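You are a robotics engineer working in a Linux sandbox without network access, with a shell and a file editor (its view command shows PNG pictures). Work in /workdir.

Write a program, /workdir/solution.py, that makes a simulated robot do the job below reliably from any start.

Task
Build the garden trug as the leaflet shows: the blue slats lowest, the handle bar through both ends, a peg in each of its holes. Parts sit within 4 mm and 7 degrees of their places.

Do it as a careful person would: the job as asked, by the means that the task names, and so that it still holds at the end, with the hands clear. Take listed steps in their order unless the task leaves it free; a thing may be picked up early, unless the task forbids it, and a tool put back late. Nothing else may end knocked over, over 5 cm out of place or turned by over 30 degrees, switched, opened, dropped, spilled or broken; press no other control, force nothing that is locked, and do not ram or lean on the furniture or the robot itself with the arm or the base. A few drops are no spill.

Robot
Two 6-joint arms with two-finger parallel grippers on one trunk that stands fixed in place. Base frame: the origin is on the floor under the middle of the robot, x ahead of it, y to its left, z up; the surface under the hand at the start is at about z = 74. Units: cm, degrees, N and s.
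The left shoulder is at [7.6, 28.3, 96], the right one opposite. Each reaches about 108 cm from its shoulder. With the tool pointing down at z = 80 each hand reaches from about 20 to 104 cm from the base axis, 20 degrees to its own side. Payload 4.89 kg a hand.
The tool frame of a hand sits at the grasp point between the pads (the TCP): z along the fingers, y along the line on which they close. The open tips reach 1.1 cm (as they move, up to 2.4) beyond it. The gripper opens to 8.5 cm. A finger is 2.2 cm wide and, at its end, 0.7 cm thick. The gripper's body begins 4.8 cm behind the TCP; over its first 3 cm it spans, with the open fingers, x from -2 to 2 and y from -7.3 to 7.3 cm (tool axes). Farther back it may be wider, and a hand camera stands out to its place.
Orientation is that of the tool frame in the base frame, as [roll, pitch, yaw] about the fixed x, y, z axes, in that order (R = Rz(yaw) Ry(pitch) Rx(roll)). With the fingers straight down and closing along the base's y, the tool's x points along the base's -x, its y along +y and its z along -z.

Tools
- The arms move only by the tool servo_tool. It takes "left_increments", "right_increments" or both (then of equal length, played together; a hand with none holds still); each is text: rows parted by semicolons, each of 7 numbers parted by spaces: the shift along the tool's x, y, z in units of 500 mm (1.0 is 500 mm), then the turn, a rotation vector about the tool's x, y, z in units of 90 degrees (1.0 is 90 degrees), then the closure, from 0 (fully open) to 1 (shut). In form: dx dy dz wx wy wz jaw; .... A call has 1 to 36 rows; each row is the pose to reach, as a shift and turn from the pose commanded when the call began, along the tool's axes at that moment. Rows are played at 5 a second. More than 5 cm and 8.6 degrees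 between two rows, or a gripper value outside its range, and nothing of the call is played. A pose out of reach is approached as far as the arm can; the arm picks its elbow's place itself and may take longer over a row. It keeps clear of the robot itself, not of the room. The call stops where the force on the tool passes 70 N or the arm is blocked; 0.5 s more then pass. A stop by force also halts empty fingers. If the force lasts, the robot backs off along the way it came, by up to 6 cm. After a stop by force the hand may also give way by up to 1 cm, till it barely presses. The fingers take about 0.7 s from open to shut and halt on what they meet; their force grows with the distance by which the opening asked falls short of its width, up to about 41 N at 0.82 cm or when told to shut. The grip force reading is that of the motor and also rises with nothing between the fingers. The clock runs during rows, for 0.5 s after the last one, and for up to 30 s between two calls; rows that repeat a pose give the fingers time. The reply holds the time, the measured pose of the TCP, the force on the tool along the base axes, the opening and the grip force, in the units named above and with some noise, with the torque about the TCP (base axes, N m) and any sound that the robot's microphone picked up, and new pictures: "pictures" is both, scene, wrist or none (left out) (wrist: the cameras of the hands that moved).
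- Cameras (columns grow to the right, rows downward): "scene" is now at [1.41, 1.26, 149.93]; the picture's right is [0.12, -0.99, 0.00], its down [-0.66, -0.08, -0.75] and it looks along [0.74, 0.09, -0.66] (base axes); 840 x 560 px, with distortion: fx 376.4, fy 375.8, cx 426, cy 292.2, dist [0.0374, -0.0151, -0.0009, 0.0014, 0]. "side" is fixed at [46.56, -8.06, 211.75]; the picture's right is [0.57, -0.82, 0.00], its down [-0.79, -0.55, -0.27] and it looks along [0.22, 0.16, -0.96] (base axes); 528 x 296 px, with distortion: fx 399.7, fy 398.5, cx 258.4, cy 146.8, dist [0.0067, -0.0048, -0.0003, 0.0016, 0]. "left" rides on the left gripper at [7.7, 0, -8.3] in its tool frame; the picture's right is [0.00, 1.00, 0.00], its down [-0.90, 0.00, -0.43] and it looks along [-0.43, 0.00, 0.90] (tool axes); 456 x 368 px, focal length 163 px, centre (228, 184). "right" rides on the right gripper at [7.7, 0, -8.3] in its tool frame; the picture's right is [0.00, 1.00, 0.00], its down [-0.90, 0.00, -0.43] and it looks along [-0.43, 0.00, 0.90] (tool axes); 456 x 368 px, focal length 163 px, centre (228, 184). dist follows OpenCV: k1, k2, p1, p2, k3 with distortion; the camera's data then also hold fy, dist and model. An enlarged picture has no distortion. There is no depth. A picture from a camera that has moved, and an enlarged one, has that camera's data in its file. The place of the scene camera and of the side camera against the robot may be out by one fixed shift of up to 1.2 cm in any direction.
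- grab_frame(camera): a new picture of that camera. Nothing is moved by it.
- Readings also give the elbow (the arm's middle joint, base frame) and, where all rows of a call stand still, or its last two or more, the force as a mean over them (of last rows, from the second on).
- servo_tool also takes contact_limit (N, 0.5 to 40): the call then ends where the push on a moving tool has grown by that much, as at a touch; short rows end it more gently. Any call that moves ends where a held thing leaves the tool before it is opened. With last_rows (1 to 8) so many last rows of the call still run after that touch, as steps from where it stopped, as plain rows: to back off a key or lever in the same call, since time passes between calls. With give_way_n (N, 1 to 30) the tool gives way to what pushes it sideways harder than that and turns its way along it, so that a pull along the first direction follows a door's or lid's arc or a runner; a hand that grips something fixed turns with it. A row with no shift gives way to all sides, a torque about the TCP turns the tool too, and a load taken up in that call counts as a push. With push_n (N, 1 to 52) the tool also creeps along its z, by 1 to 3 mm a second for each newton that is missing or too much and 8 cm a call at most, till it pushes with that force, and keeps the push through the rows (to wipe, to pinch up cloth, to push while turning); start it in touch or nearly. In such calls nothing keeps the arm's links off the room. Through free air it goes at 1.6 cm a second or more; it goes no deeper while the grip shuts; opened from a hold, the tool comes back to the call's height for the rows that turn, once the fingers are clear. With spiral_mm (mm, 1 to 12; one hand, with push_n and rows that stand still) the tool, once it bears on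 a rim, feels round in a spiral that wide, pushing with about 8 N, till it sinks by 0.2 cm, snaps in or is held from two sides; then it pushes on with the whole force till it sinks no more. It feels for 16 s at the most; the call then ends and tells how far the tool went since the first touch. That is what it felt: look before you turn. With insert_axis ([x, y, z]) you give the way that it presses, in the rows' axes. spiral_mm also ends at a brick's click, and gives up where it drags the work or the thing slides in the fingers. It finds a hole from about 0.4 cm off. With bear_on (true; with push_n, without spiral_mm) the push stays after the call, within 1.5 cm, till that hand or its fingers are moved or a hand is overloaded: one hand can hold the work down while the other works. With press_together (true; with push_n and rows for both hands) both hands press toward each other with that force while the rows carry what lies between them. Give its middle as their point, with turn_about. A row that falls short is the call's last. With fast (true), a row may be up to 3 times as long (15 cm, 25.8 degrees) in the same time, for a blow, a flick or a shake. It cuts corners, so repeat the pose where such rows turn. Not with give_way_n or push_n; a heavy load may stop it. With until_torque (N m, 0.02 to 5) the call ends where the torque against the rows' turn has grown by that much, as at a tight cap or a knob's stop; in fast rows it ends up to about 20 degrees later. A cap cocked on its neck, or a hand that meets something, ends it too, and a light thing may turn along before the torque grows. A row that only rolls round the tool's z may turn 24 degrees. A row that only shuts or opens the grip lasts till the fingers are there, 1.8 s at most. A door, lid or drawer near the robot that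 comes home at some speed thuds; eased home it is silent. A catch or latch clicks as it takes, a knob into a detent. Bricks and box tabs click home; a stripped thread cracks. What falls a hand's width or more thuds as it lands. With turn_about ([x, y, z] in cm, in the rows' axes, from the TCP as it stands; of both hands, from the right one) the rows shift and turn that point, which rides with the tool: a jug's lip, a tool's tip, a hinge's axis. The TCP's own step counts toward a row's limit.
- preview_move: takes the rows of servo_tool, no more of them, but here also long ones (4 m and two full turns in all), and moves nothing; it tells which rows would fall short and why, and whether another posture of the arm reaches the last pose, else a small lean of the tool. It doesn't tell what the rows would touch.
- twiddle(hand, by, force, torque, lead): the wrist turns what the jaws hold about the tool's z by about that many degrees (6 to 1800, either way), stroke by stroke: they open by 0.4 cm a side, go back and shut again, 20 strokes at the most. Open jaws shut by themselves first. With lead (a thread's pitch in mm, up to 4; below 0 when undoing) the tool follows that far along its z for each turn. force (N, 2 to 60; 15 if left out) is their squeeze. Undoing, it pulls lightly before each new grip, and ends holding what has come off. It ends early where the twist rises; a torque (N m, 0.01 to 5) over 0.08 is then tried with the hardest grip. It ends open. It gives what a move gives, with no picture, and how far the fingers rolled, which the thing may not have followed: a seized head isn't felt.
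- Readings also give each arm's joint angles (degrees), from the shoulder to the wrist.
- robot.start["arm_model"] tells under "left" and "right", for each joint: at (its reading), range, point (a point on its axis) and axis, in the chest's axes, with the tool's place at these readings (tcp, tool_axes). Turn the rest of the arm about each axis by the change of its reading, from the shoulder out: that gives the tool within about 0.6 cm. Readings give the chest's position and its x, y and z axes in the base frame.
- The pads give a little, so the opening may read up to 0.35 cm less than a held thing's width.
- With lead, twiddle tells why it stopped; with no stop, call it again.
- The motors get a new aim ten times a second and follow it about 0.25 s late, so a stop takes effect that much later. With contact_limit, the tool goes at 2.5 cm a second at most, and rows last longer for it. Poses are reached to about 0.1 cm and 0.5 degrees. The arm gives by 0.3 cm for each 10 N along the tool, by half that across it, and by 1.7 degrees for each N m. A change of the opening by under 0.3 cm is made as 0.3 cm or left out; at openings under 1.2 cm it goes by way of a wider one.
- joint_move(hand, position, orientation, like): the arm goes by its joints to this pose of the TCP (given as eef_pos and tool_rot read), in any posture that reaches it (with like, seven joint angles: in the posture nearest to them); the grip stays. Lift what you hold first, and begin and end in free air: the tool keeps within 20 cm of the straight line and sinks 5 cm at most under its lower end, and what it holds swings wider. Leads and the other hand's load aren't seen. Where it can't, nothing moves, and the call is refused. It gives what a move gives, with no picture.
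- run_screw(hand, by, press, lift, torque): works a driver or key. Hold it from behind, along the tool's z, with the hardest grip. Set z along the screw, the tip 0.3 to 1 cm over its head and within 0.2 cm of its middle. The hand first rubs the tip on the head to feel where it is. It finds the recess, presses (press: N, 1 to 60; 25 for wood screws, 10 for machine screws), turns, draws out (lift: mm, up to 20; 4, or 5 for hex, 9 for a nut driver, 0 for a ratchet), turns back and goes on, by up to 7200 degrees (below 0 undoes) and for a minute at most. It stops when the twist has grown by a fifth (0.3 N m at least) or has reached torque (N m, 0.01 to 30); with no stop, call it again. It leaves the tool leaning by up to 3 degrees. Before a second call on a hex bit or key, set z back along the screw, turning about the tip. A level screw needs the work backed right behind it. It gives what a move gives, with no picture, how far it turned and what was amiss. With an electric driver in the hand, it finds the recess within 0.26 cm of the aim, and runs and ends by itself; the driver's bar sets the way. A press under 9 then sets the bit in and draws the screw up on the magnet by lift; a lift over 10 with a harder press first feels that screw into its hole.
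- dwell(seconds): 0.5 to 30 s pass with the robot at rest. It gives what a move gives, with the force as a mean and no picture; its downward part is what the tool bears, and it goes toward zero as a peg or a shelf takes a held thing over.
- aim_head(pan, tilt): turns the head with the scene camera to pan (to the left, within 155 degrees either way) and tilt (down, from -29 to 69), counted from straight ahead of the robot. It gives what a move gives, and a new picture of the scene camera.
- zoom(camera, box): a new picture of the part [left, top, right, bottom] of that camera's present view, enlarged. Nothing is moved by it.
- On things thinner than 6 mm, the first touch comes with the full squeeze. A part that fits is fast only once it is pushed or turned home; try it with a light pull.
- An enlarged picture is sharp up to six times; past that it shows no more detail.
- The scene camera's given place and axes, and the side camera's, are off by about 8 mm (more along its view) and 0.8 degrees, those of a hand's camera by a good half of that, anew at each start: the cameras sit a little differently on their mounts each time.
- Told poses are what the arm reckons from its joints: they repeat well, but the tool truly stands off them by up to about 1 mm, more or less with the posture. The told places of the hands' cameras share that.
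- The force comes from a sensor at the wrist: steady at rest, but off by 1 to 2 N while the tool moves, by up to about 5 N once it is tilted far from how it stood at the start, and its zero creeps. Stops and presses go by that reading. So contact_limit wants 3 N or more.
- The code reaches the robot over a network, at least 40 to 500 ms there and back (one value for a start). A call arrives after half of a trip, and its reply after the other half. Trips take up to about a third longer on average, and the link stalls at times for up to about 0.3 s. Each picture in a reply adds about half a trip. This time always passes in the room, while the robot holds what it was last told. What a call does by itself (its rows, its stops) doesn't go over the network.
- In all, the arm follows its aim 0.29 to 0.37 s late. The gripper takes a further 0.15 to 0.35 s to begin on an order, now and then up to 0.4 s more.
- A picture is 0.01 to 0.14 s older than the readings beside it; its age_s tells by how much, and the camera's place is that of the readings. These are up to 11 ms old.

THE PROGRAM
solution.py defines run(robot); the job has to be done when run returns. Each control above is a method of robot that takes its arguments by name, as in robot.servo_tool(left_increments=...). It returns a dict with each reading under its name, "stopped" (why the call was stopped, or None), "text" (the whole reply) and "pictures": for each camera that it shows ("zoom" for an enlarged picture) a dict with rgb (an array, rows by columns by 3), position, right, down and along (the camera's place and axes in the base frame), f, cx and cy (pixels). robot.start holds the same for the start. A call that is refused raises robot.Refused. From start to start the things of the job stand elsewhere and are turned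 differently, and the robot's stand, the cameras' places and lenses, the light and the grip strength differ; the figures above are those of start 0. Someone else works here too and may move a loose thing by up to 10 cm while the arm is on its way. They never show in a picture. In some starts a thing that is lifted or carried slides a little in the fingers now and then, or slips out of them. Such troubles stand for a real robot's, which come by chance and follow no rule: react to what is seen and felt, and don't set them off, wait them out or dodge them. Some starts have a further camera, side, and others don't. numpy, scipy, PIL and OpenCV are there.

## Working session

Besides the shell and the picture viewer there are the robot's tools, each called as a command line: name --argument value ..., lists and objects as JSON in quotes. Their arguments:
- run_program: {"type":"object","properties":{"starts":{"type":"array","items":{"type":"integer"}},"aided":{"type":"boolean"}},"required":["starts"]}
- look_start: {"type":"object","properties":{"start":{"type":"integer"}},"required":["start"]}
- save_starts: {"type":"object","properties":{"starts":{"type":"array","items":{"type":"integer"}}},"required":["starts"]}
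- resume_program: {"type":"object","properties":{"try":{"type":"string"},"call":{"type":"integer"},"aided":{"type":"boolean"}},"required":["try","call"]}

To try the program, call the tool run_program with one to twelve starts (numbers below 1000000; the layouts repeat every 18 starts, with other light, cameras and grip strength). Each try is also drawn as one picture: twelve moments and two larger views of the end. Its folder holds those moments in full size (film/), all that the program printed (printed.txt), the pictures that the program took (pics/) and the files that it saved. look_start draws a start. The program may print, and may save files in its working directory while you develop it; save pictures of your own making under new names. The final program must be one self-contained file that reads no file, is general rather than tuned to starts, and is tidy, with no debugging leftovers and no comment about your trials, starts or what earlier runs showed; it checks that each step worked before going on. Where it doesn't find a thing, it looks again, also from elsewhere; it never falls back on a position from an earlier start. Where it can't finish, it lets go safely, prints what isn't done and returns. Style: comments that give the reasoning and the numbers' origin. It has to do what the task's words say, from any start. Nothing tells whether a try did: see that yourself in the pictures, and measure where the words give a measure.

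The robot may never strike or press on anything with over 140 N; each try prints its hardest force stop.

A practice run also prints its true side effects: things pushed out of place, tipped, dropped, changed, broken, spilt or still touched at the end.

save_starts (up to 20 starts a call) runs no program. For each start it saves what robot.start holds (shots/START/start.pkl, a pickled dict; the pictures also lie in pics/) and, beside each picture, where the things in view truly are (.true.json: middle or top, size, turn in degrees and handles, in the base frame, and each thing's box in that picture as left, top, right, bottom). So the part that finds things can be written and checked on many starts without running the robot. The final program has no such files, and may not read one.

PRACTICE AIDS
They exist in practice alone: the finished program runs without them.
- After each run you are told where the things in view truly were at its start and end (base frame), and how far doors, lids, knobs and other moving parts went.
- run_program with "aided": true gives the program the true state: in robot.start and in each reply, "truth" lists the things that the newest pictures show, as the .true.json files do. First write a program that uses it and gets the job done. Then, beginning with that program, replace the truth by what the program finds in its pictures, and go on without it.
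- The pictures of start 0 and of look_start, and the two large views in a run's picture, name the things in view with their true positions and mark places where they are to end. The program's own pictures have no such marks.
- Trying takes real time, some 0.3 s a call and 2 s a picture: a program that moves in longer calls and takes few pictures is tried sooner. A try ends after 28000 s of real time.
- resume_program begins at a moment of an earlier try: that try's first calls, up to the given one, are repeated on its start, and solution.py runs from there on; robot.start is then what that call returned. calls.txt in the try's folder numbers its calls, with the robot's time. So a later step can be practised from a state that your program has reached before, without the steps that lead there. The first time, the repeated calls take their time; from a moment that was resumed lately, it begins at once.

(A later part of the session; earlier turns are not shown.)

```bash
cd /workdir; cat src/g_plan.py
```

```text
# --------------------------------------------------------------------------------------------
# Grips, and the ways of the parts into their places
# --------------------------------------------------------------------------------------------

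# The open fingers clear a part by this much on each side when they take it, when they take it
# in a tight spot, and when they let it go.
TAKING, TIGHT, LEAVING = 0.9, 0.35, 0.55
# The hand looks at a part from this far above its hold.
HOVER = 5.0


class Hold:
    """A way to hold a part: the tool's pose in the part's frame, and the width between the pads.

    use tells how far it gets the part: "fit" into its place, "pass" only to the other hand,
    "shift" only to another spot on the table. A roomy hold leaves space for the other hand.
    """

    def __init__(self, tool, width, cost=0.0, use="fit", roomy=False, play=TAKING):
        self.tool, self.width, self.cost, self.use, self.roomy = tool, width, cost, use, roomy
        self.opening = width + 2 * play

    def tight(self):
        return Hold(self.tool, self.width, self.cost + 4, self.use, self.roomy, TIGHT)


def pinch(corner, lean, width, spin=0):
    """The tool's pose with the fingertips' lower corner level with that frame's origin. It leans
    about the line on which the pads close, so that these stay flat on the part."""
    tips = corner @ shift(z=FINGER_HALF * abs(np.sin(np.radians(lean))))
    return tips @ turn("y", lean) @ turn("z", spin) @ DOWN @ shift(z=-fingertip(width))


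@functools.cache
def holds(shape):
    """The holds to choose from, the best first."""
    found, sideways = [], turn("x", 90)
    if shape is BAR:
        # The bar's last 3.2 cm stay outside the frame, so it is held 1.3 from its end. The tips
        # stay 3 mm above the table.
        width = 2 * BAR_SIDE
        found += [Hold(pinch(shift(1.3 - BAR_HALF, 0, -0.7), -lean, width, spin), width,
                       abs(lean - 15) / 15, roomy=True) for lean in (8, 15, 25) for spin in (0, 180)]
        found += [Hold(pinch(roll @ shift(along, 0, -0.7), lean, width), width,
                       abs(along) / 8 + abs(lean) / 12, "pass", True)
                  for roll in (np.eye(4), sideways) for along in (0, -6, 6, -12, 12)
                  for lean in (0, -20, 20)]
    elif shape is PEG:
        # A peg's head ends 1.5 mm from the wall, so the fingers take it off their middle. With
        # the steep leans the tips end 2 mm above the table when the peg lies on its side.
        width = 2 * HEAD_RADIUS
        sides = [(lean, side) for lean in (0, -15, 15, -30, 30) for side in (0, -0.5, 0.5)]
        sides += [(sign * lean, sign * (FINGER_HALF * np.cos(np.radians(lean)) - 0.6))
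                  for lean in (45, 55, 70, 90) for sign in (-1, 1)]
        found += [Hold(pinch(shift(side, 0, PEG_NECK + 0.45), lean, width), width,
                       abs(lean) / 20 + abs(side), "fit" if abs(lean) < 60 else "shift")
                  for lean, side in sides]
        # One that lies along a wall can still be taken by its two ends.
        crosswise = spanned(np.eye(3)[1], UP) @ shift(z=0.2 - HEAD_RADIUS)
        found += [Hold(pinch(crosswise, lean, 2 * PEG_HALF, spin), 2 * PEG_HALF, 5, "shift")
                  for lean in (0, -20, 20) for spin in (0, 180)]
    else:
        # By its faces, the tips reach 2.3 cm down a slat: 3 mm short of the rack's rails. One
        # that lies flat is taken by its edges, with the tips 2 mm above the table.
        _, thick, wide = SLAT_HALF
        found += [Hold(pinch(shift(along, 0, wide - 2.3), lean, 2 * thick), 2 * thick,
                       abs(along) / 4 + abs(lean) / 12, roomy=abs(along) > 5)
                  for along in range(-8, 9, 2) for lean in range(-30, 31, 10)]
        found += [Hold(pinch(sideways @ shift(along, 0, 0.2 - thick), lean, 2 * wide), 2 * wide,
                       abs(along) / 8 + abs(lean) / 8, "pass", abs(along) > 5)
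                  for along in (0, -3.5, 3.5, -7, 7, -9.3, 9.3) for lean in (0, -12, 12, -24, 24)]
    return sorted(found + [hold.tight() for hold in found], key=lambda hold: hold.cost)


def rough_holds(part, level):
    """Holds from straight above for a slat or bar that leans on something, by whatever edges
    stick out. They are good enough to lay it down square elsewhere."""
    length = part.pose[:3, 0]
    if part.shape is PEG or abs(length[2]) > 0.7:
        return []
    above = shift(*part.middle) @ spanned(length, np.cross(UP, length))
    section = put(inv(above), part.corners)
    width, found = np.ptp(section[:, 1]), []
    for along in np.linspace(1.4 - part.shape.half[0], part.shape.half[0] - 1.4, 7):
        depth = min(-section[:, 2].min(), 2.0, put(above, (along, 0, 0))[2] - level - 0.25)
        found += [Hold(inv(part.pose) @ pinch(above @ shift(along, 0, -depth), 0, width, spin),
                       width, 1 + abs(along) / 8, "shift") for spin in (0, 180)]
    return found + [hold.tight() for hold in found]


def twins(shape, T):
    """The poses that look the same as T. A peg may be turned any way about its axis."""
    if shape is PEG:
        T = nearest_twin(PEG, T, turn("y", -90) if abs(T[2, 2]) < 0.9 else np.eye(4))
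        return [T @ turn("z", spin) for spin in range(0, 360, 15)]
    return [T @ twin for twin in shape.turns]


def backed(T, distance):
    """The tool drawn back from a hold: upward, as far as the plane of its pads allows."""
    closing = T[:3, 1]
    return shift(*distance * unit(UP - closing * closing[2] - abs(closing[2]) * T[:3, 2])) @ T


class Way:
    """How a part goes in: its poses against the host, from free air to where it is let go.

    With each pose comes the point of the part that has to be right there, since the hand's
    attitude can only be set to a quarter of a degree. The mouth is where it gets narrow.
    """

    def __init__(self, poses, keys, mouth, cost=0.0, begun=None):
        self.poses, self.keys, self.mouth, self.cost = poses, keys, mouth, cost
        # The whole way, if this is only the rest of it.
        self.begun = begun

    def rest_from(self, T):
        """What is left of the way for a part at T, from 1 cm back; None if it is not on it."""
        first = self.poses[0]
        direction = unit(self.poses[-1][:3, 3] - first[:3, 3])
        marks = [(P[:3, 3] - first[:3, 3]) @ direction for P in self.poses]
        gone = (T[:3, 3] - first[:3, 3]) @ direction
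        distance, angle = apart(shift(*gone * direction) @ first, T)
        if not 1.5 < gone < marks[-1] + 1.5 or distance > 3 or angle > 25:
            return None
        here, ahead = shift(*(gone - 1) * direction) @ first, np.searchsorted(marks[:-1], gone - 1)
        return Way([here, *self.poses[ahead:]], [put(inv(here), self.mouth), *self.keys[ahead:]],
                   self.mouth, self.cost, self)


class Place:
    """A place in the trug: the shape that belongs there, its pose against the host, its ways in."""

    def __init__(self, name, shape, host, seat, ways):
        self.name, self.shape, self.host, self.seat, self.ways = name, shape, host, seat, ways
        self.part = None

    @property
    def pose(self):
        return self.host.pose @ self.seat

    def open_ways(self, T):
        """The ways for a part at T: if it is part way in, only the rest of that one."""
        local = inv(self.host.pose) @ T
        begun = [rest for way in self.ways if (rest := way.rest_from(local))]
        return sorted(begun, key=lambda way: apart(way.poses[0], local)[1])[:1] or self.ways

    def begun_by(self, part):
        """Those of the part's look-alike poses in which it is on a way in already."""
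        return [T for T in twins(part.shape, part.pose) if self.open_ways(T)[0].begun]


def slat_place(name, shape, frame, side, row):
    groove, half = shift(y=side * GROOVE_Y), SLAT_HALF[2]
    bottom = FLOOR + 2 * row * half
    # Above the grooves the sloping walls end at z = 13.9; the rails end at RAIL_TOP.
    return Place(name, shape, frame, raised(groove, bottom + half), [
        Way([raised(groove, z + half) @ turn("z", spin) for z in (14.6, RAIL_TOP + 0.7, bottom + 0.08)],
            [(0, 0, -half)] * 3, (0, side * GROOVE_Y, RAIL_TOP)) for spin in (0, 180)])


def bar_place(frame):
    # The tip halts 1 cm before each wall. Once the bar is in the first window, the point at the
    # frame's middle is kept right, which shares an error of its direction between the two.
    tips = (-WALL_OUT - 1, WALL_IN - 1, BAR_HALF)
    return Place("the bar through both ends", BAR, frame, shift(z=WINDOW_Z), [
        Way([side @ shift(tip - BAR_HALF, 0, WINDOW_Z) for tip in tips],
            [(BAR_HALF, 0, 0), (BAR_HALF - tips[1], 0, 0), (0, 0, 0)],
            put(side, (-WALL_OUT, 0, WINDOW_Z))) for side in (np.eye(4), turn("z", 180))])


def peg_place(bar, end):
    # The tip halts 2.7 and 0.6 cm above the bar, and 5 mm down the bore, just before the head
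    # passes the wall's top. Where the fingers have no room beside the wall, they let the peg go
    # with its shank half in, and it sinks home.
    seat, shank = shift(end * BORE_X, 0, BAR_SIDE - PEG_NECK), PEG_HALF + PEG_NECK
    return Place("a peg in the bar", PEG, bar, seat, [
        Way([raised(seat, z) @ turn("z", spin) for z in (shank + 2.7, shank + 0.6, shank - 0.5, last)],
            [(0, 0, -PEG_HALF)] * 4, (end * BORE_X, 0, BAR_SIDE), cost)
        for last, cost in ((0.15, 0.0), (1.3, 2.0)) for spin in range(0, 360, 15)])


# --------------------------------------------------------------------------------------------
# Planning
# --------------------------------------------------------------------------------------------

# What it costs, in the terms of holds and strains, to pass a part on or to set it down first.
PASSING, SHIFTING = 9.0, 18.0


def cheapest(options):
    return min(options, key=lambda option: option[0], default=(np.inf, None))


class Planner:
    """Chooses how a part gets to one place, with the room as it is now."""

    def __init__(self, room, place):
        self.room, self.rig, self.place, self.ways_in = room, room.rig, place, {}

    def way_in(self, arm, hold, ways=None):
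        """The easiest (strain, way) into the place with that hold."""
        if ways is None:
            if (arm, hold) not in self.ways_in:
                self.ways_in[arm, hold] = self.way_in(arm, hold, self.place.ways)
            return self.ways_in[arm, hold]
        best = (np.inf, None)
        for way in ways if hold.use == "fit" else ():
            if way.cost < best[0]:
                poses = [self.place.host.pose @ station @ hold.tool for station in way.poses]
                strain = self.room.strain(arm, [poses[-1], backed(poses[-1], 2), backed(poses[-1], 4),
                                                *poses[:-1]], hold.width + 2 * LEAVING)
                if strain < np.inf:
                    best = cheapest([best, (strain + way.cost + arm.linkage.twisting(poses[0]), way)])
        return best

    def pick_up(self, part):
        """The easiest (cost, arm, hold, pose of the part as the hold counts it, way in).

        Without a way in, the part has to be passed to the other hand or set down first.
        """
        best, poses = (np.inf,), self.place.begun_by(part) or twins(part.shape, part.pose)
        choices = [(hold, poses) for hold in holds(part.shape)]
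        choices += [(hold, [part.pose]) for hold in rough_holds(part, self.room.level)]
        for (hold, poses), arm in itertools.product(choices, self.rig.arms):
            cost = hold.cost + norm(part.middle - arm.linkage.base) / 60
            for twin in poses:
                T = twin @ hold.tool
                least = cost + {"fit": 0.0, "pass": PASSING, "shift": SHIFTING}[hold.use]
                # A lying peg has to be between pads that close level.
                if least >= best[0] or T[2, 2] > -0.4 or part.shape is PEG and abs(T[2, 1]) > 0.2:
                    continue
                strain = self.room.strain(arm, [T, backed(T, HOVER / 2), backed(T, HOVER)], hold.opening)
                if least + strain >= best[0]:
                    continue
                ways = self.place.open_ways(twin)
                more, way = self.way_in(arm, hold, ways if ways[0].begun else None)
                if way is None:
                    more = PASSING if hold.roomy and self.takers(self.rig.other(arm)) else SHIFTING
                total = cost + strain + arm.linkage.twisting(T) + more
                best = cheapest([best, (total, arm, hold, twin, way)])
        return best

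    def takers(self, arm, most=1):
        """The first few holds with which the arm can bring a part into the place."""
        fitting = (hold for hold in holds(self.place.shape) if self.way_in(arm, hold)[1])
        return list(itertools.islice(fitting, most))

    def spots(self, part, heights):
        """Points over the table before the robot, the nearest to the part first. They keep the
        part's length from the table's edge, and lie where both arms reach well."""
        points = box(range(54, 80, 5), range(-20, 36, 7), (self.room.level - 1,))
        table = self.room.table
        points = points[[table.distance(point + box((-6, 6), (-20, 20), (0,))).max() < 0
                         for point in points]]
        points = (points[:, None] + np.outer(np.add(heights, 1), UP)).reshape(-1, 3)
        return points[np.argsort(norm(points - part.middle) / 3 + norm(points - (62, 5, 70)))]

    def meeting(self, giver):
        """How to pass the load on: (giver's pose, turn by which the hold counts the part, hold
        of the other hand), or None. The hands meet in a V, low over the table."""
        room, part, taker = self.room, giver.load, self.rig.other(giver)
        own = inv(giver.grip)
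        for hold, twin in itertools.product(self.takers(taker, 25), part.shape.turns):
            tool, opening = twin @ hold.tool, hold.opening
            hands = Gripper.at(giver.opening).solids(own), Gripper.at(opening).solids(tool)
            if (tool[:3, 2] @ own[:3, 2] < -0.3
                    or min(a.gap(b, 4.0) for a, b in itertools.product(*hands)) < 3.0):
                continue
            level = swing(unit(tool[:3, 2] + own[:3, 2]), -UP)
            for spot, yaw in itertools.product(self.spots(part, (9, 15, 23)), range(0, 360, 30)):
                P = shift(*spot) @ turn("z", yaw) @ level
                poses = [P @ tool, backed(P @ tool, HOVER)]
                # The arms must not cross.
                wrists = unit(put(P @ tool, (0, 0, -20)) - put(P @ own, (0, 0, -20)))
                if (wrists @ unit(taker.linkage.base - giver.linkage.base) < 0.4
                        or min(giver.linkage.spare(P @ own), *map(taker.linkage.spare, poses)) < 3):
                    continue
                stance, leaving = giver.stance(P @ own), backed(P @ own, HOVER)
                if (room.gap(giver, stance, ()) >= 1.5
                        and room.strain(taker, poses, opening, [giver.bare(P @ own)], part) < 2
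                        and room.strain(giver, [leaving], giver.opening,
                                        [Stance(taker.linkage, poses[0], opening)], part) < 2):
                    return P @ own, twin, hold
        return None

    def resting_pose(self, arm):
        """Where to set the load down: square on the table, with room all round. A slat or bar
        runs across before the robot; a lying peg points its tip away from it."""
        part, room = arm.load, self.room
        axis = arm.grip[:3, 2 if part.shape is PEG else 0]
        # The tool leans so that the part's axis is level, unless it holds a peg upright.
        upright = part.shape is PEG and abs(axis[2]) > 0.8
        lean = np.degrees(np.arctan2(axis[2], axis[0])) * (abs(axis[1]) < 0.7) + 90 * upright
        level = DOWN @ turn("y", (lean + 90) % 180 - 90)
        direction = level[:3, 0] if upright else level[:3, :3] @ axis
        wanted = (180,) if part.shape is PEG else (90, -90)
        yaws = [yaw + off - np.degrees(np.arctan2(direction[1], direction[0]))
                for off in (0, -25, 25, -50, 50, 90, -90) for yaw in wanted]
        lowest = min(put(level @ arm.grip, part.shape.corners)[:, 2].min(),
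                     put(level, Gripper.at(arm.opening).shape.corners)[:, 2].min() - 0.1)
        for margin, yaw in itertools.product((4.0, 2.0, 1.0), yaws):
            for spot in self.spots(part, (0.1,)):
                T = turn("z", yaw) @ level
                T[:3, 3] = (*(spot - put(T, arm.grip[:3, 3]))[:2], spot[2] - lowest)
                there = Thing(part.name, part.shape, T @ arm.grip)
                if (all(there.gap(thing, margin) >= margin for thing in room.things if thing is not part)
                        and room.strain(arm, [T, raised(T, HOVER)], arm.opening + 2 * LEAVING,
                                        without=part) < 3):
                    return T
        return None
```

```bash
cd /workdir; cat src/h_job.py
```

```text
# --------------------------------------------------------------------------------------------
# The job
# --------------------------------------------------------------------------------------------

# About so many mishaps are put right before the job is given up; grave ones weigh more.
PATIENCE = 18


class Job:
    def __init__(self, robot):
        self.rig = Rig(robot)
        self.room = Room(self.rig)
        self.sight = Sight(self.rig, self.room)
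        self.frame = frame = self.sight.frame
        self.bar = next(part for part in self.sight.parts if part.shape is BAR)
        self.stages = [
            [slat_place("a blue slat in its groove", BLUE_SLAT, frame, side, 0) for side in (-1, 1)],
            [slat_place("a plain slat on a blue one", PLAIN_SLAT, frame, side, 1) for side in (-1, 1)],
            [bar_place(frame)],
            [peg_place(self.bar, end) for end in (-1, 1)]]
        self.ready = self.inspected = False
        # The place being filled, what the present hold is good for, and how often it was tried.
        self.target, self.use, self.tries = None, None, 0

    # ---- taking and giving

    def approach(self, arm, T, hold):
        self.rig.set_opening(arm, hold.opening)
        self.room.go(arm, backed(T, HOVER))

    def close_on(self, arm, part, hold):
        """From above the part, go down and grip it; if that fails, come back up empty."""
        rig, T = self.rig, part.pose @ hold.tool
        rig.move(arm, [backed(T, HOVER - 1)], 1.0)
        if rig.move(arm, [T], 0.6, contact_limit=4.0) and apart(arm.pose, T)[0] > 0.3:
            fault = f"the fingers met something on the way down to the {part.name}"
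        else:
            rig.set_opening(arm, 0)
            # The pads give by up to 0.35 cm. In a rough hold the part may turn as they close.
            least = 0.5 if hold.use == "shift" else hold.width - 0.45
            if least < arm.opening < hold.width + 0.3:
                arm.hold(part)
                self.use, self.tries = hold.use, 0
                return
            fault = f"the fingers shut to {arm.opening} cm on the {part.name}"
        self.let_go(arm, hold.opening)
        raise Trouble(fault)

    def let_go(self, arm, opening=None):
        arm.load = None
        self.rig.set_opening(arm, opening or arm.opening + 2 * LEAVING + 0.05)
        self.rig.move(arm, [backed(arm.aim, 4)], 1.0)

    def take(self, arm, part, hold, twin, lift):
        rig, sight = self.rig, self.sight
        part.pose = twin
        self.approach(arm, twin @ hold.tool, hold)
        if not sight.check_frame([rig.look(None, self.frame.corners, 4.0)]):
            raise Trouble("the frame has been moved")
        views = [rig.look(arm, part.corners), rig.look(None, part.corners, 4.0)]
        try:
            if not sight.confirm(part, views, part.doubt) or differ(part.shape, part.pose, twin) > 1:
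                raise Trouble(f"the {part.name} is not where it was")
            part.pose = nearest_twin(part.shape, part.pose, twin)
            self.close_on(arm, part, hold)
        except Trouble:
            sight.lose(part)
            raise
        if lift:
            rig.move(arm, [raised(arm.aim, HOVER)], 1.0)

    def pass_on(self, giver, T, twin, hold):
        """Take the load to the meeting and give it into the other hand."""
        rig, part, taker = self.rig, giver.load, self.rig.other(giver)
        part.pose = part.pose @ twin
        giver.hold(part)
        self.room.go(giver, T)
        self.approach(taker, part.pose @ hold.tool, hold)
        self.sight.find_in_hand(giver, [rig.look(eye, part.corners) for eye in (taker, giver, None)])
        self.close_on(taker, part, hold)
        self.let_go(giver)

    def set_down(self, arm, T):
        """Put the load down with the tool at T or, without a T, on whatever is right below it."""
        part = arm.load
        if T is None:
            T = raised(arm.aim, self.room.level - part.corners[:, 2].min())
        else:
            self.room.go(arm, raised(T, 3))
        self.rig.move(arm, [T], 0.4, contact_limit=3.0)
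        self.let_go(arm)
        self.sight.lose(part)

    # ---- putting in

    def watch(self, arm, place, hold, way, before=()):
        """Post the other hand where its camera sees the part go in, across the head's gaze and
        clear of the arm, also at the poses that it takes before."""
        host, part = place.host.pose, Thing("part", place.shape, None)
        poses = [host @ station @ hold.tool for station in (*way.poses[1::-1], *way.poses[2:])]
        stances = [Stance(arm.linkage, T, hold.width + 2 * LEAVING, part, inv(hold.tool))
                   for T in (*poses, backed(poses[-1], 4), *before)]
        points = put(host @ way.poses[1], place.shape.probes[::7])
        gaze = unit(points.mean(0) - self.rig.head_picture["position"])
        self.room.outlook(self.rig.other(arm), points, self.sight.besides(arm.load),
                          lambda direction, distance, T: norm(np.cross(direction, gaze)) - distance / 40,
                          stances)

    def views_of(self, arm, place, part):
        """The part and its place, from all three cameras."""
        in_bar = place.host is self.bar
        points = np.vstack([part.corners, put(place.pose, part.shape.corners) if in_bar
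                            else self.frame.corners])
        return [self.rig.look(camera, points, 3.5 if in_bar else 1.0)
                for camera in (arm, None, self.rig.other(arm))]

    def measure(self, arm, place):
        """See the load against its host, and with that its grip."""
        sight, part, host = self.sight, arm.load, place.host
        views = self.views_of(arm, place, part)
        sight.find_in_hand(arm, views)
        things = list(dict.fromkeys((part, self.frame, host)))
        before = [thing.pose for thing in things]
        unknowns = [loose(part, HELD, arm.pads), loose(self.frame), *sight.slack(views)]
        if host is self.bar:
            # The bar can slide in the windows, but has little other play.
            unknowns.append(loose(host, (0.3, 0.05, 0.04, 0.5, 0.15, 0.15), host.pose))
        if min(fit(views, things, unknowns, self.room.things).values()) < FAIR_FIT:
            for thing, T in zip(things, before):
                thing.pose = T
            raise Trouble(f"the {part.name} and its place do not show as they should")
        if host is self.bar:
            host.seat = inv(self.frame.pose) @ host.pose
        sight.follow_frame()
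        arm.hold(part)

    def guide(self, arm, goal, key, pace=0.6):
        """Bring the load to the goal pose, with its key point exact. A chamfer that shifts the
        frame into line may stop the first push; the second is a little firmer."""
        load = arm.load
        error = Rotation.from_matrix(goal[:3, :3] @ load.pose[:3, :3].T).as_rotvec(degrees=True)
        if abs(error).max() > 0.3:
            pivot = shift(*put(load.pose, key))
            self.rig.move(arm, [pivot @ twist(np.r_[0, 0, 0, error]) @ inv(pivot) @ arm.aim], 0.5)
        # Whole steps of the arm's 1 mm lattice are carried out as they are asked.
        for limit in (4.0, 7.0):
            step = np.round(put(goal, key) - put(load.pose, key), 1)
            if not (step.any() and self.rig.move(arm, [shift(*step) @ arm.aim], pace, contact_limit=limit)
                    and norm(put(goal, key) - put(load.pose, key)) > 0.25):
                return
        raise Trouble(f"the {load.name} met something on its way in")

    def align(self, arm, place, station, key):
        """Measure and correct until the load stands at the station."""
        for _ in range(4):
            self.measure(arm, place)
            goal = place.host.pose @ station
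            settled = differ(place.shape, arm.load.pose, goal) < 0.25
            self.guide(arm, goal, key)
            if settled:
                return
        raise Trouble(f"the {arm.load.name} does not come in line with its place")

    def insert(self, arm, place, way):
        part, host = arm.load, place.host
        if not way.begun:
            self.room.go(arm, host.pose @ way.poses[0] @ inv(arm.grip))
        for step, (station, key) in enumerate(zip(way.poses, way.keys)):
            if step:
                self.guide(arm, host.pose @ station, key, 0.5)
            # The bar is checked in its seat, too: the pegs need both its holes outside.
            if station is not way.poses[-1] or part is self.bar:
                self.align(arm, place, station, key)
            if host is self.bar and put(station, (0, 0, -PEG_HALF))[2] < BAR_SIDE - 0.3:
                # With its tip in the bore, the peg draws the bar to the middle, where its head
                # clears the wall.
                host.seat = shift(-host.seat[0, 3]) @ host.seat
                self.sight.follow_frame()
                self.guide(arm, host.pose @ station, key, 0.3)
        self.let_go(arm)
        part.pose = nearest_twin(part.shape, place.pose, part.pose)
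        if not (self.sight.confirm(part, self.views_of(arm, place, part), STEADY)
                and self.note_seat(part, place)):
            self.sight.lose(part)
            raise Trouble(f"the {part.name} does not sit in its place")

    def note_seat(self, part, place):
        """Count the place as done if the part sits there, well within the task's 4 mm and 7°."""
        T = nearest_twin(part.shape, part.pose, place.pose)
        distance, angle = apart(T, place.pose)
        if distance < 0.3 and angle < 5:
            part.pose, part.seat, place.part = T, inv(self.frame.pose) @ T, part
        return place.part is part

    def deliver(self, arm, place):
        """Get the load on from where it is: in, to the other hand, or else back on the table.
        A hold that has failed three times is given up for a fresh one."""
        planner, part = Planner(self.room, place), arm.load
        self.tries += 1
        hold = Hold(inv(arm.grip), arm.opening, use="shift" if self.tries > 3 else self.use)
        if hold.use != "shift":
            self.sight.check_frame([self.rig.look(None, self.frame.corners, 4.0)])
        way = place.open_ways(part.pose)[0]
        if way.begun and hold.use != "fit":
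            self.guide(arm, place.host.pose @ way.begun.poses[0], way.keys[0])
        if not way.begun or hold.use != "fit":
            way = planner.way_in(arm, hold)[1]
        if way:
            self.watch(arm, place, hold, way)
            self.insert(arm, place, way)
        elif hold.use != "shift" and part.shape is not PEG and (meeting := planner.meeting(arm)):
            self.pass_on(arm, *meeting)
        else:
            self.set_down(arm, planner.resting_pose(arm) if self.tries <= 5 else None)

    # ---- the order of the work

    def open_places(self):
        """The places still open in the first stage that is not done, the farthest first."""
        for stage in self.stages:
            if places := [place for place in stage if place.part is None]:
                return sorted(places, key=lambda place: -place.pose[0, 3])
        return []

    def fit_next(self, places):
        """Find the parts for these places, and bring one of them as far as one hand can."""
        sight = self.sight
        self.room.park()
        sight.review()
        parts = [part for part in sight.parts if part.shape is places[0].shape and part.seat is None]
        for part in sight.parts:
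            # A part that lies unseen might be knocked over, so none stays lost for long.
            if part.pose is None and (part in parts or part.clue is not None or not self.target):
                sight.hunt(part, [place.pose for place in places if part in parts])
        parts = [part for part in parts if part.pose is not None]
        if not parts:
            raise Trouble(f"there is nothing to be seen that makes {places[0].name}", weight=6)
        if any(self.note_seat(part, place) for part in parts for place in places):
            return
        # A part that is half in comes first.
        begun = [([part], place) for part in parts for place in places if place.begun_by(part)]
        parts, self.target = begun[0] if begun else (parts, places[0])
        planner = Planner(self.room, self.target)
        plan = cheapest([(*planner.pick_up(part), part) for part in parts])
        if plan[0] == np.inf:
            sight.lose(parts[0])
            raise Trouble(f"no hand can get at the {parts[0].name}", weight=4)
        _, arm, hold, twin, way, part = plan
        if way:
            self.watch(arm, self.target, hold, way, [backed(twin @ hold.tool, d) for d in (0, HOVER)])
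        self.take(arm, part, hold, twin, lift=not begun)
        if way:
            self.insert(arm, self.target, way)

    def inspect(self):
        """A last look at the finished trug: a part that does not show is looked for again."""
        self.room.park()
        views = self.sight.overview()
        self.sight.check_frame(views)
        for place in itertools.chain(*self.stages):
            if self.sight.search(place.part, views).lack(place.part.pose) > 0.45:
                self.sight.lose(place.part)
                place.part = None
        self.inspected = True

    def advance(self):
        """Do the next piece of work."""
        loaded = [arm for arm in self.rig.arms if arm.load]
        if not self.ready:
            self.room.park()
            self.sight.first_look()
            self.ready = True
        elif loaded:
            self.deliver(loaded[0], self.target)
        elif places := self.open_places():
            self.fit_next(places)
        else:
            self.inspect()

    def attempt(self, step, *arguments):
        """Take a step and report what goes wrong in it. Returns the patience that it has cost."""
        try:
            try:
                step(*arguments)
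            except Dropped as drop:
                self.sight.lose(drop.thing)
                self.rig.move(drop.arm, [backed(drop.arm.aim, 3)], 1.0)
                raise
        except Exception as trouble:
            print(f"Trouble: {trouble}.")
            return getattr(trouble, "weight", 3)
        # Passing a part back and forth has to come to an end, too.
        return 0.2

    def build(self):
        patience, places = PATIENCE, list(itertools.chain(*self.stages))
        while patience > 0 and not (self.inspected and all(place.part for place in places)):
            patience -= self.attempt(self.advance)
        # Whatever is still held is put down, and the hands are taken away.
        for arm, self.tries in itertools.product(self.rig.arms, (3, 5)):
            if arm.load:
                self.attempt(self.deliver, arm, self.target)
        self.attempt(self.room.park)
        for place in places:
            if place.part is None:
                print(f"Not done: {place.name}.")


def run(robot):
    Job(robot).build()
```

```bash
cd /workdir; cat src/a_geometry.py src/b_body.py
```

```text
"""Build the garden trug: blue slats, plain slats, handle bar, pegs, in the leaflet's order.

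The fits are tight (under 1 mm of play) and the frame is loose and light, so it slides away
before the wrist sensor feels much. The work is therefore guided by sight: wire models of the
parts are fitted to the edges in enlarged pictures. The same fit first calibrates the cameras,
with the frame as the gauge, and later measures each held part against its place, just before
it goes in. Force only guards the last centimetres.

Units are cm, degrees and N. A pose is a 4 x 4 matrix in the base frame.
"""
import functools
import itertools

import cv2
import numpy as np
from scipy.ndimage import gaussian_filter1d, label
from scipy.sparse.csgraph import dijkstra
from scipy.spatial import ConvexHull
from scipy.spatial.transform import Rotation

HANDS = ("left", "right")
UP = np.array([0.0, 0.0, 1.0])


class Trouble(Exception):
    """A step did not work out; the message says what was seen or felt."""

    def __init__(self, message, weight=1):
        super().__init__(message)
        self.weight = weight


# --------------------------------------------------------------------------------------------
# Poses
# --------------------------------------------------------------------------------------------

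def pose(axes=np.eye(3), place=(0, 0, 0)):
    T = np.eye(4)
    T[:3, :3], T[:3, 3] = axes, place
    return T


def shift(x=0.0, y=0.0, z=0.0):
    return pose(place=(x, y, z))


def turn(axis, degrees):
    i, j = {"x": (1, 2), "y": (2, 0), "z": (0, 1)}[axis]
    T = np.eye(4)
    T[i, i] = T[j, j] = np.cos(np.radians(degrees))
    T[j, i] = np.sin(np.radians(degrees))
    T[i, j] = -T[j, i]
    return T


def inv(T):
    return pose(T[:3, :3].T, -T[:3, :3].T @ T[:3, 3])


def rigid(T):
    """The pose rid of the rounding errors that long chains of products blow up."""
    return pose(Rotation.from_matrix(T[:3, :3]).as_matrix(), T[:3, 3])


def put(T, points):
    return np.asarray(points, float) @ T[:3, :3].T + T[:3, 3]


def twist(six):
    """The pose of a shift and a rotation vector (degrees)."""
    return pose(Rotation.from_rotvec(six[3:], degrees=True).as_matrix(), six[:3])


def between(A, B):
    """The shift and rotation vector, along A's axes, that lead from A to B."""
    D = inv(A) @ B
    return np.r_[D[:3, 3], Rotation.from_matrix(D[:3, :3]).as_rotvec(degrees=True)]


def apart(A, B):
    """Distance and angle between two poses."""
    six = between(A, B)
    return norm(six[:3]), norm(six[3:])


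def norm(vectors):
    return np.linalg.norm(vectors, axis=-1)


def unit(vectors):
    return vectors / np.maximum(norm(vectors), 1e-9)[..., None]


def dot(a, b):
    return (a * b).sum(-1)


def heading(T):
    return np.degrees(np.arctan2(T[1, 0], T[0, 0]))


def raised(T, height):
    return shift(z=height) @ T


def swing(start, end):
    """The shortest turn that takes one direction to another."""
    axis = np.cross(start, end)
    return twist(np.r_[0, 0, 0, unit(axis) * np.degrees(np.arctan2(norm(axis), start @ end))])


def spanned(x, y):
    """The attitude with this x axis, and its y axis as near to that y as can be."""
    z = unit(np.cross(x, y))
    return pose(np.c_[unit(x), np.cross(z, unit(x)), z])


# --------------------------------------------------------------------------------------------
# Shapes
# --------------------------------------------------------------------------------------------

def box(xs, ys, zs):
    return np.array(list(itertools.product(xs, ys, zs)), float)


def ring(radius, z, x=0.0, count=16):
    angles = np.arange(count) * 2 * np.pi / count
    return np.c_[x + radius * np.cos(angles), radius * np.sin(angles), np.full(count, z)]


class Shape:
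    """A union of convex pieces, each given by its corners, and the rims of its holes.

    Points strewn along its edges serve to match it with pictures and to test for collisions.
    `turns` leave the shape as it is; `grain` is the pitch of the grid on which it is sought.
    """

    def __init__(self, pieces, colour=None, rims=(), step=0.4, turns=(), grain=0.8):
        self.pieces, self.colour, self.grain = pieces, colour, grain
        self.turns = [np.eye(4), *turns]
        self.corners = np.vstack(pieces)
        self.middle = (self.corners.min(0) + self.corners.max(0)) / 2
        self.half = self.corners.max(0) - self.middle
        self.radius = norm(self.corners - self.middle).max()
        planes, edges = [], []
        for corners in pieces:
            hull = ConvexHull(corners)
            planes.append(np.unique(hull.equations.round(5), axis=0))
            for k, m in itertools.product(range(len(hull.simplices)), range(3)):
                other = hull.neighbors[k, m]
                faces = hull.equations[[k, other], :3]
                if other > k and faces[0] @ faces[1] < 0.9995:
                    edges.append((*corners[np.delete(hull.simplices[k], m)], *faces, 0))
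        for loop, face in rims:
            edges += [(a, b, face, face, 1) for a, b in zip(loop, np.roll(loop, 1, 0))]
        self.planes = np.vstack(planes)
        self.firsts = np.cumsum([0] + [len(p) for p in planes[:-1]])
        rows = []
        for a, b, face_a, face_b, is_rim in edges:
            count = max(int(norm(b - a) / step + 0.6), is_rim)
            rows += [(*(a + (b - a) * (k + 0.5) / count), *unit(b - a), *face_a, *face_b, is_rim)
                     for k in range(count)]
        rows = np.array(rows)
        # Where two pieces meet, a face lies against the neighbour and its edges do not show.
        for face, other in ((slice(6, 9), slice(9, 12)), (slice(9, 12), slice(6, 9))):
            n, m = rows[:, face], rows[:, other]
            probe = rows[:, :3] + 0.05 * n - 0.1 * (m - n * dot(m, n)[:, None])
            rows = rows[self.distance(probe) > 0]
        self.points, self.along, self.face_a, self.face_b = np.split(rows[:, :12], 4, axis=1)
        self.is_rim = rows[:, 12] > 0
        # For collisions, one point in each 6 mm cube is enough.
        probes = np.vstack([self.corners, self.points])
        self.probes = probes[np.unique(np.floor(probes / 0.6), axis=0, return_index=True)[1]]

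    def distance(self, points):
        """Signed distance of the points from the surface; a little short near edges."""
        heights = points @ self.planes[:, :3].T + self.planes[:, 3]
        return np.maximum.reduceat(heights, self.firsts, axis=1).min(1)

    def hides(self, points, eye):
        """Whether the line from each point to the eye passes through a piece."""
        near = points @ self.planes[:, :3].T + self.planes[:, 3]
        far = self.planes[:, :3] @ eye + self.planes[:, 3]
        cut = near / np.where(near == far, 1e-9, near - far)
        enter = np.where(near > 0, np.where(far > 0, 2.0, cut), 0.0)
        leave = np.where((near <= 0) & (far > 0), cut, 1.0)
        return (np.maximum.reduceat(enter, self.firsts, axis=1)
                < np.minimum.reduceat(leave, self.firsts, axis=1)).any(1)

    def edges_seen(self, eye, inner=True):
        """Indices of the edge points that show from the eye: those of the silhouette and, with
        inner, also the outlines within it, the rims and the square creases."""
        sight = unit(eye - self.points)
        a, b = dot(sight, self.face_a), dot(sight, self.face_b)
        shown = a * b < 0
        if inner:
            sharp = self.is_rim | (dot(self.face_a, self.face_b) < 0.3)
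            shown |= sharp & (np.minimum(a, b) > 0.15)
        index = np.flatnonzero(shown)
        lifted = self.points[index] + 0.02 * (self.face_a[index] + self.face_b[index])
        if not inner:
            # Nothing of the shape may lie behind the edge either.
            lifted = 2 * (self.points[index] + 0.1 * self.outward(index, eye)) - eye
        return index[~self.hides(lifted, eye)]

    def outward(self, index, eye):
        """The direction away from the shape at these edge points, square to the line of sight."""
        out = unit(np.cross(self.along[index], eye - self.points[index]))
        return out * np.sign(dot(out, self.face_a[index] + self.face_b[index]))[:, None]

    def flanks(self, eye, count=90):
        """Pairs of points just inside and just outside the silhouette, as seen from the eye,
        with weights by which the short ends of a long shape count for more."""
        index = self.edges_seen(eye, inner=False)
        index = index[::max(1, len(index) // count)]
        points, out = self.points[index], self.outward(index, eye)
        # Colours blur over about 3 mm.
        inner, outer = points - max(0.35, 0.45 * self.grain) * out, points + self.grain * out
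        keep = self.hides(2 * inner - eye, eye) & ~self.hides(2 * outer - eye, eye)
        alike = (np.maximum(out[keep] @ out[keep].T, 0) ** 8).sum(1)
        return inner[keep], outer[keep], alike ** -0.5


# The parts' sizes, as measured in close pictures of the hand cameras (to about 0.3 mm).
# Frame: x along its length, y across, z up from its underside.
WALL_IN, WALL_OUT, WALL_TOP = 10.8, 12.0, 18.0
FLOOR, RAIL_TOP, GROOVE_Y = 1.2, 8.8, 4.7
WINDOW_Z, WINDOW_HALF = 15.0, 1.07
# Slat, bar and peg have their origin in the middle; x is the length of slat and bar.
SLAT_HALF = (10.7, 0.45, 1.9)
BAR_HALF, BAR_SIDE, BORE_X = 15.2, 1.0, 12.95
PEG_HALF, PEG_NECK, HEAD_RADIUS = 2.5, 0.3, 0.8
RACK_FLOOR, RACK_TOP = 0.6, 1.8
HALF_TURNS = [turn(axis, 180) for axis in "xyz"]


def frame_shape():
    pieces, rims = [box((-WALL_IN, WALL_IN), (-5.96, 5.96), (0, FLOOR))], []
    for end in (-1, 1):
        # An end wall is 12 wide up to z = 9.6 and tapers to 5.2; its edges have a 1.5 mm bevel.
        layers = ((WALL_IN, 0.15), (WALL_IN + 0.15, 0), (WALL_OUT - 0.15, 0), (WALL_OUT, 0.15))
        pieces.append(np.array([(end * x, side * y, z) for x, cut in layers for side in (-1, 1)
                                for y, z in ((5.97 - cut, cut), (5.97 - cut, 9.6 - 0.2 * cut),
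                                             (2.6 - 0.65 * cut, WALL_TOP - cut))]))
        # Two rails, 1 deep and chamfered at the top, make each groove.
        for side, (back, face) in itertools.product((-1, 1), ((3.4, 4.17), (5.98, 5.23))):
            section = ((back, FLOOR), (face, FLOOR), (face, RAIL_TOP - 0.2),
                       (face + 0.16 * np.sign(back - face), RAIL_TOP), (back, RAIL_TOP))
            pieces.append(np.array([(end * x, side * y, z) for x in (9.8, WALL_IN)
                                    for y, z in section]))
        for x, facing in ((WALL_IN, -end), (WALL_OUT, end)):
            square = WINDOW_HALF * np.array([(0, -1, -1), (0, 1, -1), (0, 1, 1), (0, -1, 1)])
            rims.append((square + (end * x, 0, WINDOW_Z), (facing, 0, 0)))
    return Shape(pieces, "wood", rims, turns=[turn("z", 180)], grain=1.2)


def slat_shape(colour):
    # The saw marks make the faces look 0.2 mm thinner than they grip; the bevel is 0.8 mm.
    half = np.array(SLAT_HALF) - (0, 0.02, 0)
    slabs = [box(*[(-h, h) for h in half - 0.08 * (1 - axis)]) for axis in np.eye(3)]
    return Shape([np.vstack(slabs)], colour, step=0.25, turns=HALF_TURNS)


def bar_shape():
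    # Both tips taper by 2.8 mm over the last 4 mm. The bores' edge lies 1.2 mm down a countersink.
    body = box((0.4 - BAR_HALF, BAR_HALF - 0.4), (-BAR_SIDE, BAR_SIDE), (-BAR_SIDE, BAR_SIDE))
    tips = box((-BAR_HALF, BAR_HALF), (-0.72, 0.72), (-0.72, 0.72))
    rims = [(ring(0.46, side * (BAR_SIDE - 0.01), end * BORE_X, 12), (0, 0, side))
            for end in (-1, 1) for side in (-1, 1)]
    return Shape([np.vstack([body, tips])], "wood", rims, step=0.3, turns=HALF_TURNS)


def peg_shape():
    head = np.vstack([ring(0.68, PEG_HALF), ring(HEAD_RADIUS, PEG_HALF - 0.12),
                      ring(HEAD_RADIUS, PEG_NECK + 0.05), ring(0.75, PEG_NECK)])
    shank = np.vstack([ring(0.39, PEG_NECK), ring(0.39, 0.25 - PEG_HALF), ring(0.27, -PEG_HALF)])
    return Shape([head, shank], "red", step=0.15, grain=0.4)


FRAME, BAR, PEG = frame_shape(), bar_shape(), peg_shape()
BLUE_SLAT, PLAIN_SLAT = slat_shape("blue"), slat_shape("wood")
# Things that are only to be kept clear of: a slat's share of its rack, the block with two peg
# holes, and the leaflet, a 42 x 29.7 sheet that leans back by 27 degrees on a stand (its x runs
# along its lower edge, its y to the back).
RACK = Shape([box((-7, 7), (-0.5, 0.5), (0, RACK_FLOOR)), box((-7, 7), (0.5, 1.7), (0, RACK_TOP)),
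              box((-7, 7), (-1.7, -0.5), (0, RACK_TOP))], "wood", step=1.0)
BLOCK = Shape([box((-4.6, 4.6), (-1.6, 1.6), (0, 3.4))], "wood", turns=[turn("z", 180)])
SHEET = Shape([put(turn("x", -27), box((-21, 21), (0, 0.2), (0.1, 29.7)))], "white", step=0.8,
              grain=2.0)
LEAFLET = Shape([np.vstack([SHEET.corners, box((-21, 21), (19.3,), (0,))])], "white", step=2.0)


class Thing:
    """Something in the room, with the pose at which it is believed to be."""

    def __init__(self, name, shape, where):
        self.name, self.shape, self.pose = name, shape, where

    @property
    def middle(self):
        return put(self.pose, self.shape.middle)

    @property
    def corners(self):
        return put(self.pose, self.shape.corners)

    def distance(self, points):
        return self.shape.distance(put(inv(self.pose), points))

    def gap(self, other, most):
        """The distance to another thing, if less than most."""
        if norm(self.middle - other.middle) > self.shape.radius + other.shape.radius + most:
            return most
        for a, b in ((self, other), (other, self)):
            probes = put(inv(b.pose) @ a.pose, a.shape.probes)
            probes = probes[(abs(probes - b.shape.middle) < b.shape.half + max(most, 0)).all(1)]
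            most = b.shape.distance(probes).min(initial=most)
        return most

    def hides(self, points, eye):
        # Only lines that come within the bounding sphere need the full test.
        hidden = line_distance(self.middle, points, eye) < self.shape.radius
        if hidden.any():
            local = inv(self.pose)
            hidden[hidden] = self.shape.hides(put(local, points[hidden]), put(local, eye))
        return hidden


def line_distance(points, a, b):
    """Distance of the points from the line segments a-b (either may be one or many)."""
    share = np.clip(dot(points - a, b - a) / np.maximum(dot(b - a, b - a), 1e-9), 0, 1)
    return norm(points - a - share[..., None] * (b - a))


# --------------------------------------------------------------------------------------------
# The robot's body
# --------------------------------------------------------------------------------------------

FULL_OPENING, FINGER_HALF = 8.5, 1.1
# The hand camera's told place in the tool frame: tilted by 25.5 degrees toward the fingers.
MOUNT = shift(7.69, 0, -8.365) @ turn("y", -25.5) @ turn("z", 90)
# Fingers down, camera toward the robot.
DOWN = turn("y", 180)


def fingertip(opening):
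    """How far the tips reach beyond the TCP: 1.1 open and 2.4 shut, on the links' arc."""
    return 2.4 - 1.3 * (opening / FULL_OPENING) ** 2


class Gripper:
    """Boxes round the gripper at one opening, from the task's figures and from pictures."""
    made = {}

    @classmethod
    def at(cls, opening):
        opening = round(opening * 4) / 4
        if opening not in cls.made:
            cls.made[opening] = cls(opening)
        return cls.made[opening]

    def __init__(self, opening):
        tip, pad = fingertip(opening), opening / 2
        pieces = []
        for side in (-1, 1):
            def slab(half_width, inner, outer, z):
                return box((-half_width, half_width), (side * inner, side * outer), (z,))
            pieces.append(np.vstack([slab(1.1, pad, pad + 0.75, tip),
                                     slab(1.1, pad, pad + 1.4, tip - 1.8),
                                     slab(1.1, pad, pad + 1.6, tip - 3.8)]))
            pieces.append(np.vstack([slab(1.4, pad + 0.3, pad + 2.0, tip - 3.8),
                                     slab(1.9, pad + 0.3, pad + 3.2, tip - 5.2),
                                     slab(2.0, 0.0, max(6.3, pad + 3.1), -7.0),
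                                     slab(2.0, 0.0, 7.0, -10.0)]))
        pieces.append(np.vstack([box((-2, 2), (-3, 3), (-5.5,)), ring(3.9, -8.5, count=8),
                                 ring(4.2, -15.0, count=8)]))
        pieces.append(box((-6.2, -3.0), (-1.8, 1.8), (-14.5, -8.5)))
        self.shape = Shape(pieces, step=0.7)
        housing = put(MOUNT, box((-1.5, 1.5), (-1.5, 1.5), (-2.9, 0.1)))
        bracket = np.vstack([put(MOUNT, box((-0.8, 0.8), (0,), (-2.4, -1.0))),
                             box((3.0,), (-0.8, 0.8), (-14.0, -12.0))])
        self.camera = Shape([housing, bracket], step=0.7)

    def solids(self, T):
        return [Thing("gripper", self.shape, T), Thing("camera", self.camera, T)]


class Linkage:
    """Where an arm's joints are for a pose of its tool, in the posture that it starts in."""

    def __init__(self, start, hand):
        model = start["arm_model"][hand]
        chest = pose(np.array(start["chest axes"]).T, start["chest position"])
        joints = put(chest, model["point"])
        sideways = chest[:3, :3] @ model["axis"][1]
        self.base = joints[0]
        self.offsets = (joints - self.base) @ sideways
        flat = joints - self.offsets[:, None] * sideways
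        self.upper, self.fore = norm(flat[3] - flat[1]), norm(flat[4] - flat[3])
        tcp, along = put(chest, model["tcp"]), chest[:3, :3] @ model["tool_axes"][2]
        self.tool = (tcp - joints[5]) @ along
        self.wrist = norm(tcp - self.tool * along - joints[5])

    def solve(self, T):
        """(spare reach, last joint's angle, links as capsules), or None out of reach."""
        along = T[:3, 2]
        hub = T[:3, 3] - self.tool * along
        dx, dy = (hub - self.base)[:2]
        if np.hypot(dx, dy) < 25:
            return None
        pan = np.arctan2(dy, dx) - np.arcsin(self.offsets[5] / np.hypot(dx, dy))
        out = np.array([np.cos(pan), np.sin(pan), 0])
        sideways = np.array([-out[1], out[0], 0])
        forward = np.array([along[2] * -out[0], along[2] * -out[1], along @ out])
        # A tool within 17 degrees of the sideways axis locks the wrist.
        if norm(forward) < 0.3:
            return None
        forward = unit(forward)
        knuckle = hub - self.wrist * forward
        span = knuckle - self.offsets[5] * sideways - self.base
        length = norm(span)
        spare = self.upper + self.fore - length
        if spare <= 0 or length < 25:
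            return None
        share = (self.upper ** 2 - self.fore ** 2 + length ** 2) / (2 * length)
        rise = (span @ out * UP - span[2] * out) / length
        elbow = self.base + share * span / length + np.sqrt(self.upper ** 2 - share ** 2) * rise
        end = self.base + span
        inward = np.sign(self.offsets[5]) * sideways
        links = [(self.base + 13.8 * inward, elbow + 13.8 * inward, 6.5),
                 (elbow - 2 * inward, elbow + 15 * inward, 6.5), (elbow, end, 5.0),
                 (end - 2 * inward, knuckle, 4.6), (knuckle - 3 * forward, hub, 4.6),
                 (hub - 3 * along, hub + 10 * along, 4.4)]
        roll = np.degrees(np.arctan2(T[:3, 1] @ forward, -T[:3, 0] @ forward))
        return spare, roll, links

    def spare(self, T):
        """By how much the arm could reach farther; negative if it cannot take that pose."""
        solution = self.solve(T)
        # The last joint ends at 175 degrees.
        return solution[0] if solution and abs(solution[1]) < 165 else -1.0

    def twisting(self, T):
        """How far the last joint is from the middle of its range: about 1 at its end."""
        return abs(self.solve(T)[1]) / 150

    def glide(self, A, B, length, angle):
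        """Poses after A up to B, no farther apart than length and angle. Place, lean and spin
        change evenly; the spin goes the way round that does not cross the last joint's end."""
        ends = []
        for T in (A, B):
            lean = between(np.eye(4), swing(-UP, T[:3, 2]))[3:]
            spin = heading(twist(np.r_[0, 0, 0, -lean]) @ T @ DOWN)
            pan = np.degrees(np.arctan2(*(T[:3, 3] - self.base)[1::-1]))
            ends.append(np.r_[T[:3, 3], lean, pan + (spin - pan + 180) % 360 - 180])
        change = ends[1] - ends[0]
        count = int(max(norm(change[:3]) / length, np.hypot(*change[3:5]) / angle,
                        1.3 * norm(change[3:]) / angle)) + 1
        stages = [ends[0] + change * k / count for k in range(1, count + 1)]
        return [twist(stage[:6]) @ turn("z", stage[6]) @ DOWN for stage in stages]


class Stance:
    """An arm with its tool at one pose, as solids (with what it holds) and balls along its links."""

    def __init__(self, linkage, T, opening, load=None, grip=None):
        self.hand, solution = Gripper.at(opening).solids(T), linkage.solve(T)
        self.load = [Thing("load", load.shape, T @ grip)] if load else []
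        self.links = solution[2] if solution else []
        self.balls = np.vstack([np.zeros((0, 4))] + [
            np.linspace((*a, radius), (*b, radius), int(norm(b - a) / 3) + 2)
            for a, b, radius in self.links])

    def links_gap(self, thing, most):
        near = self.balls[norm(self.balls[:, :3] - thing.middle) < thing.shape.radius + 7 + most]
        return (thing.distance(near[:, :3]) - near[:, 3]).min(initial=most)

    def gap(self, other, most):
        """The distance to the other arm, if less than most."""
        spans = norm(self.balls[:, None, :3] - other.balls[:, :3])
        most = (spans - self.balls[:, 3:] - other.balls[:, 3]).min(initial=most)
        for a, b in ((self, other), (other, self)):
            for solid in a.hand + a.load:
                most = b.links_gap(solid, most)
        for a, b in itertools.product(self.hand + self.load, other.hand + other.load):
            most = a.gap(b, most)
        return most
```

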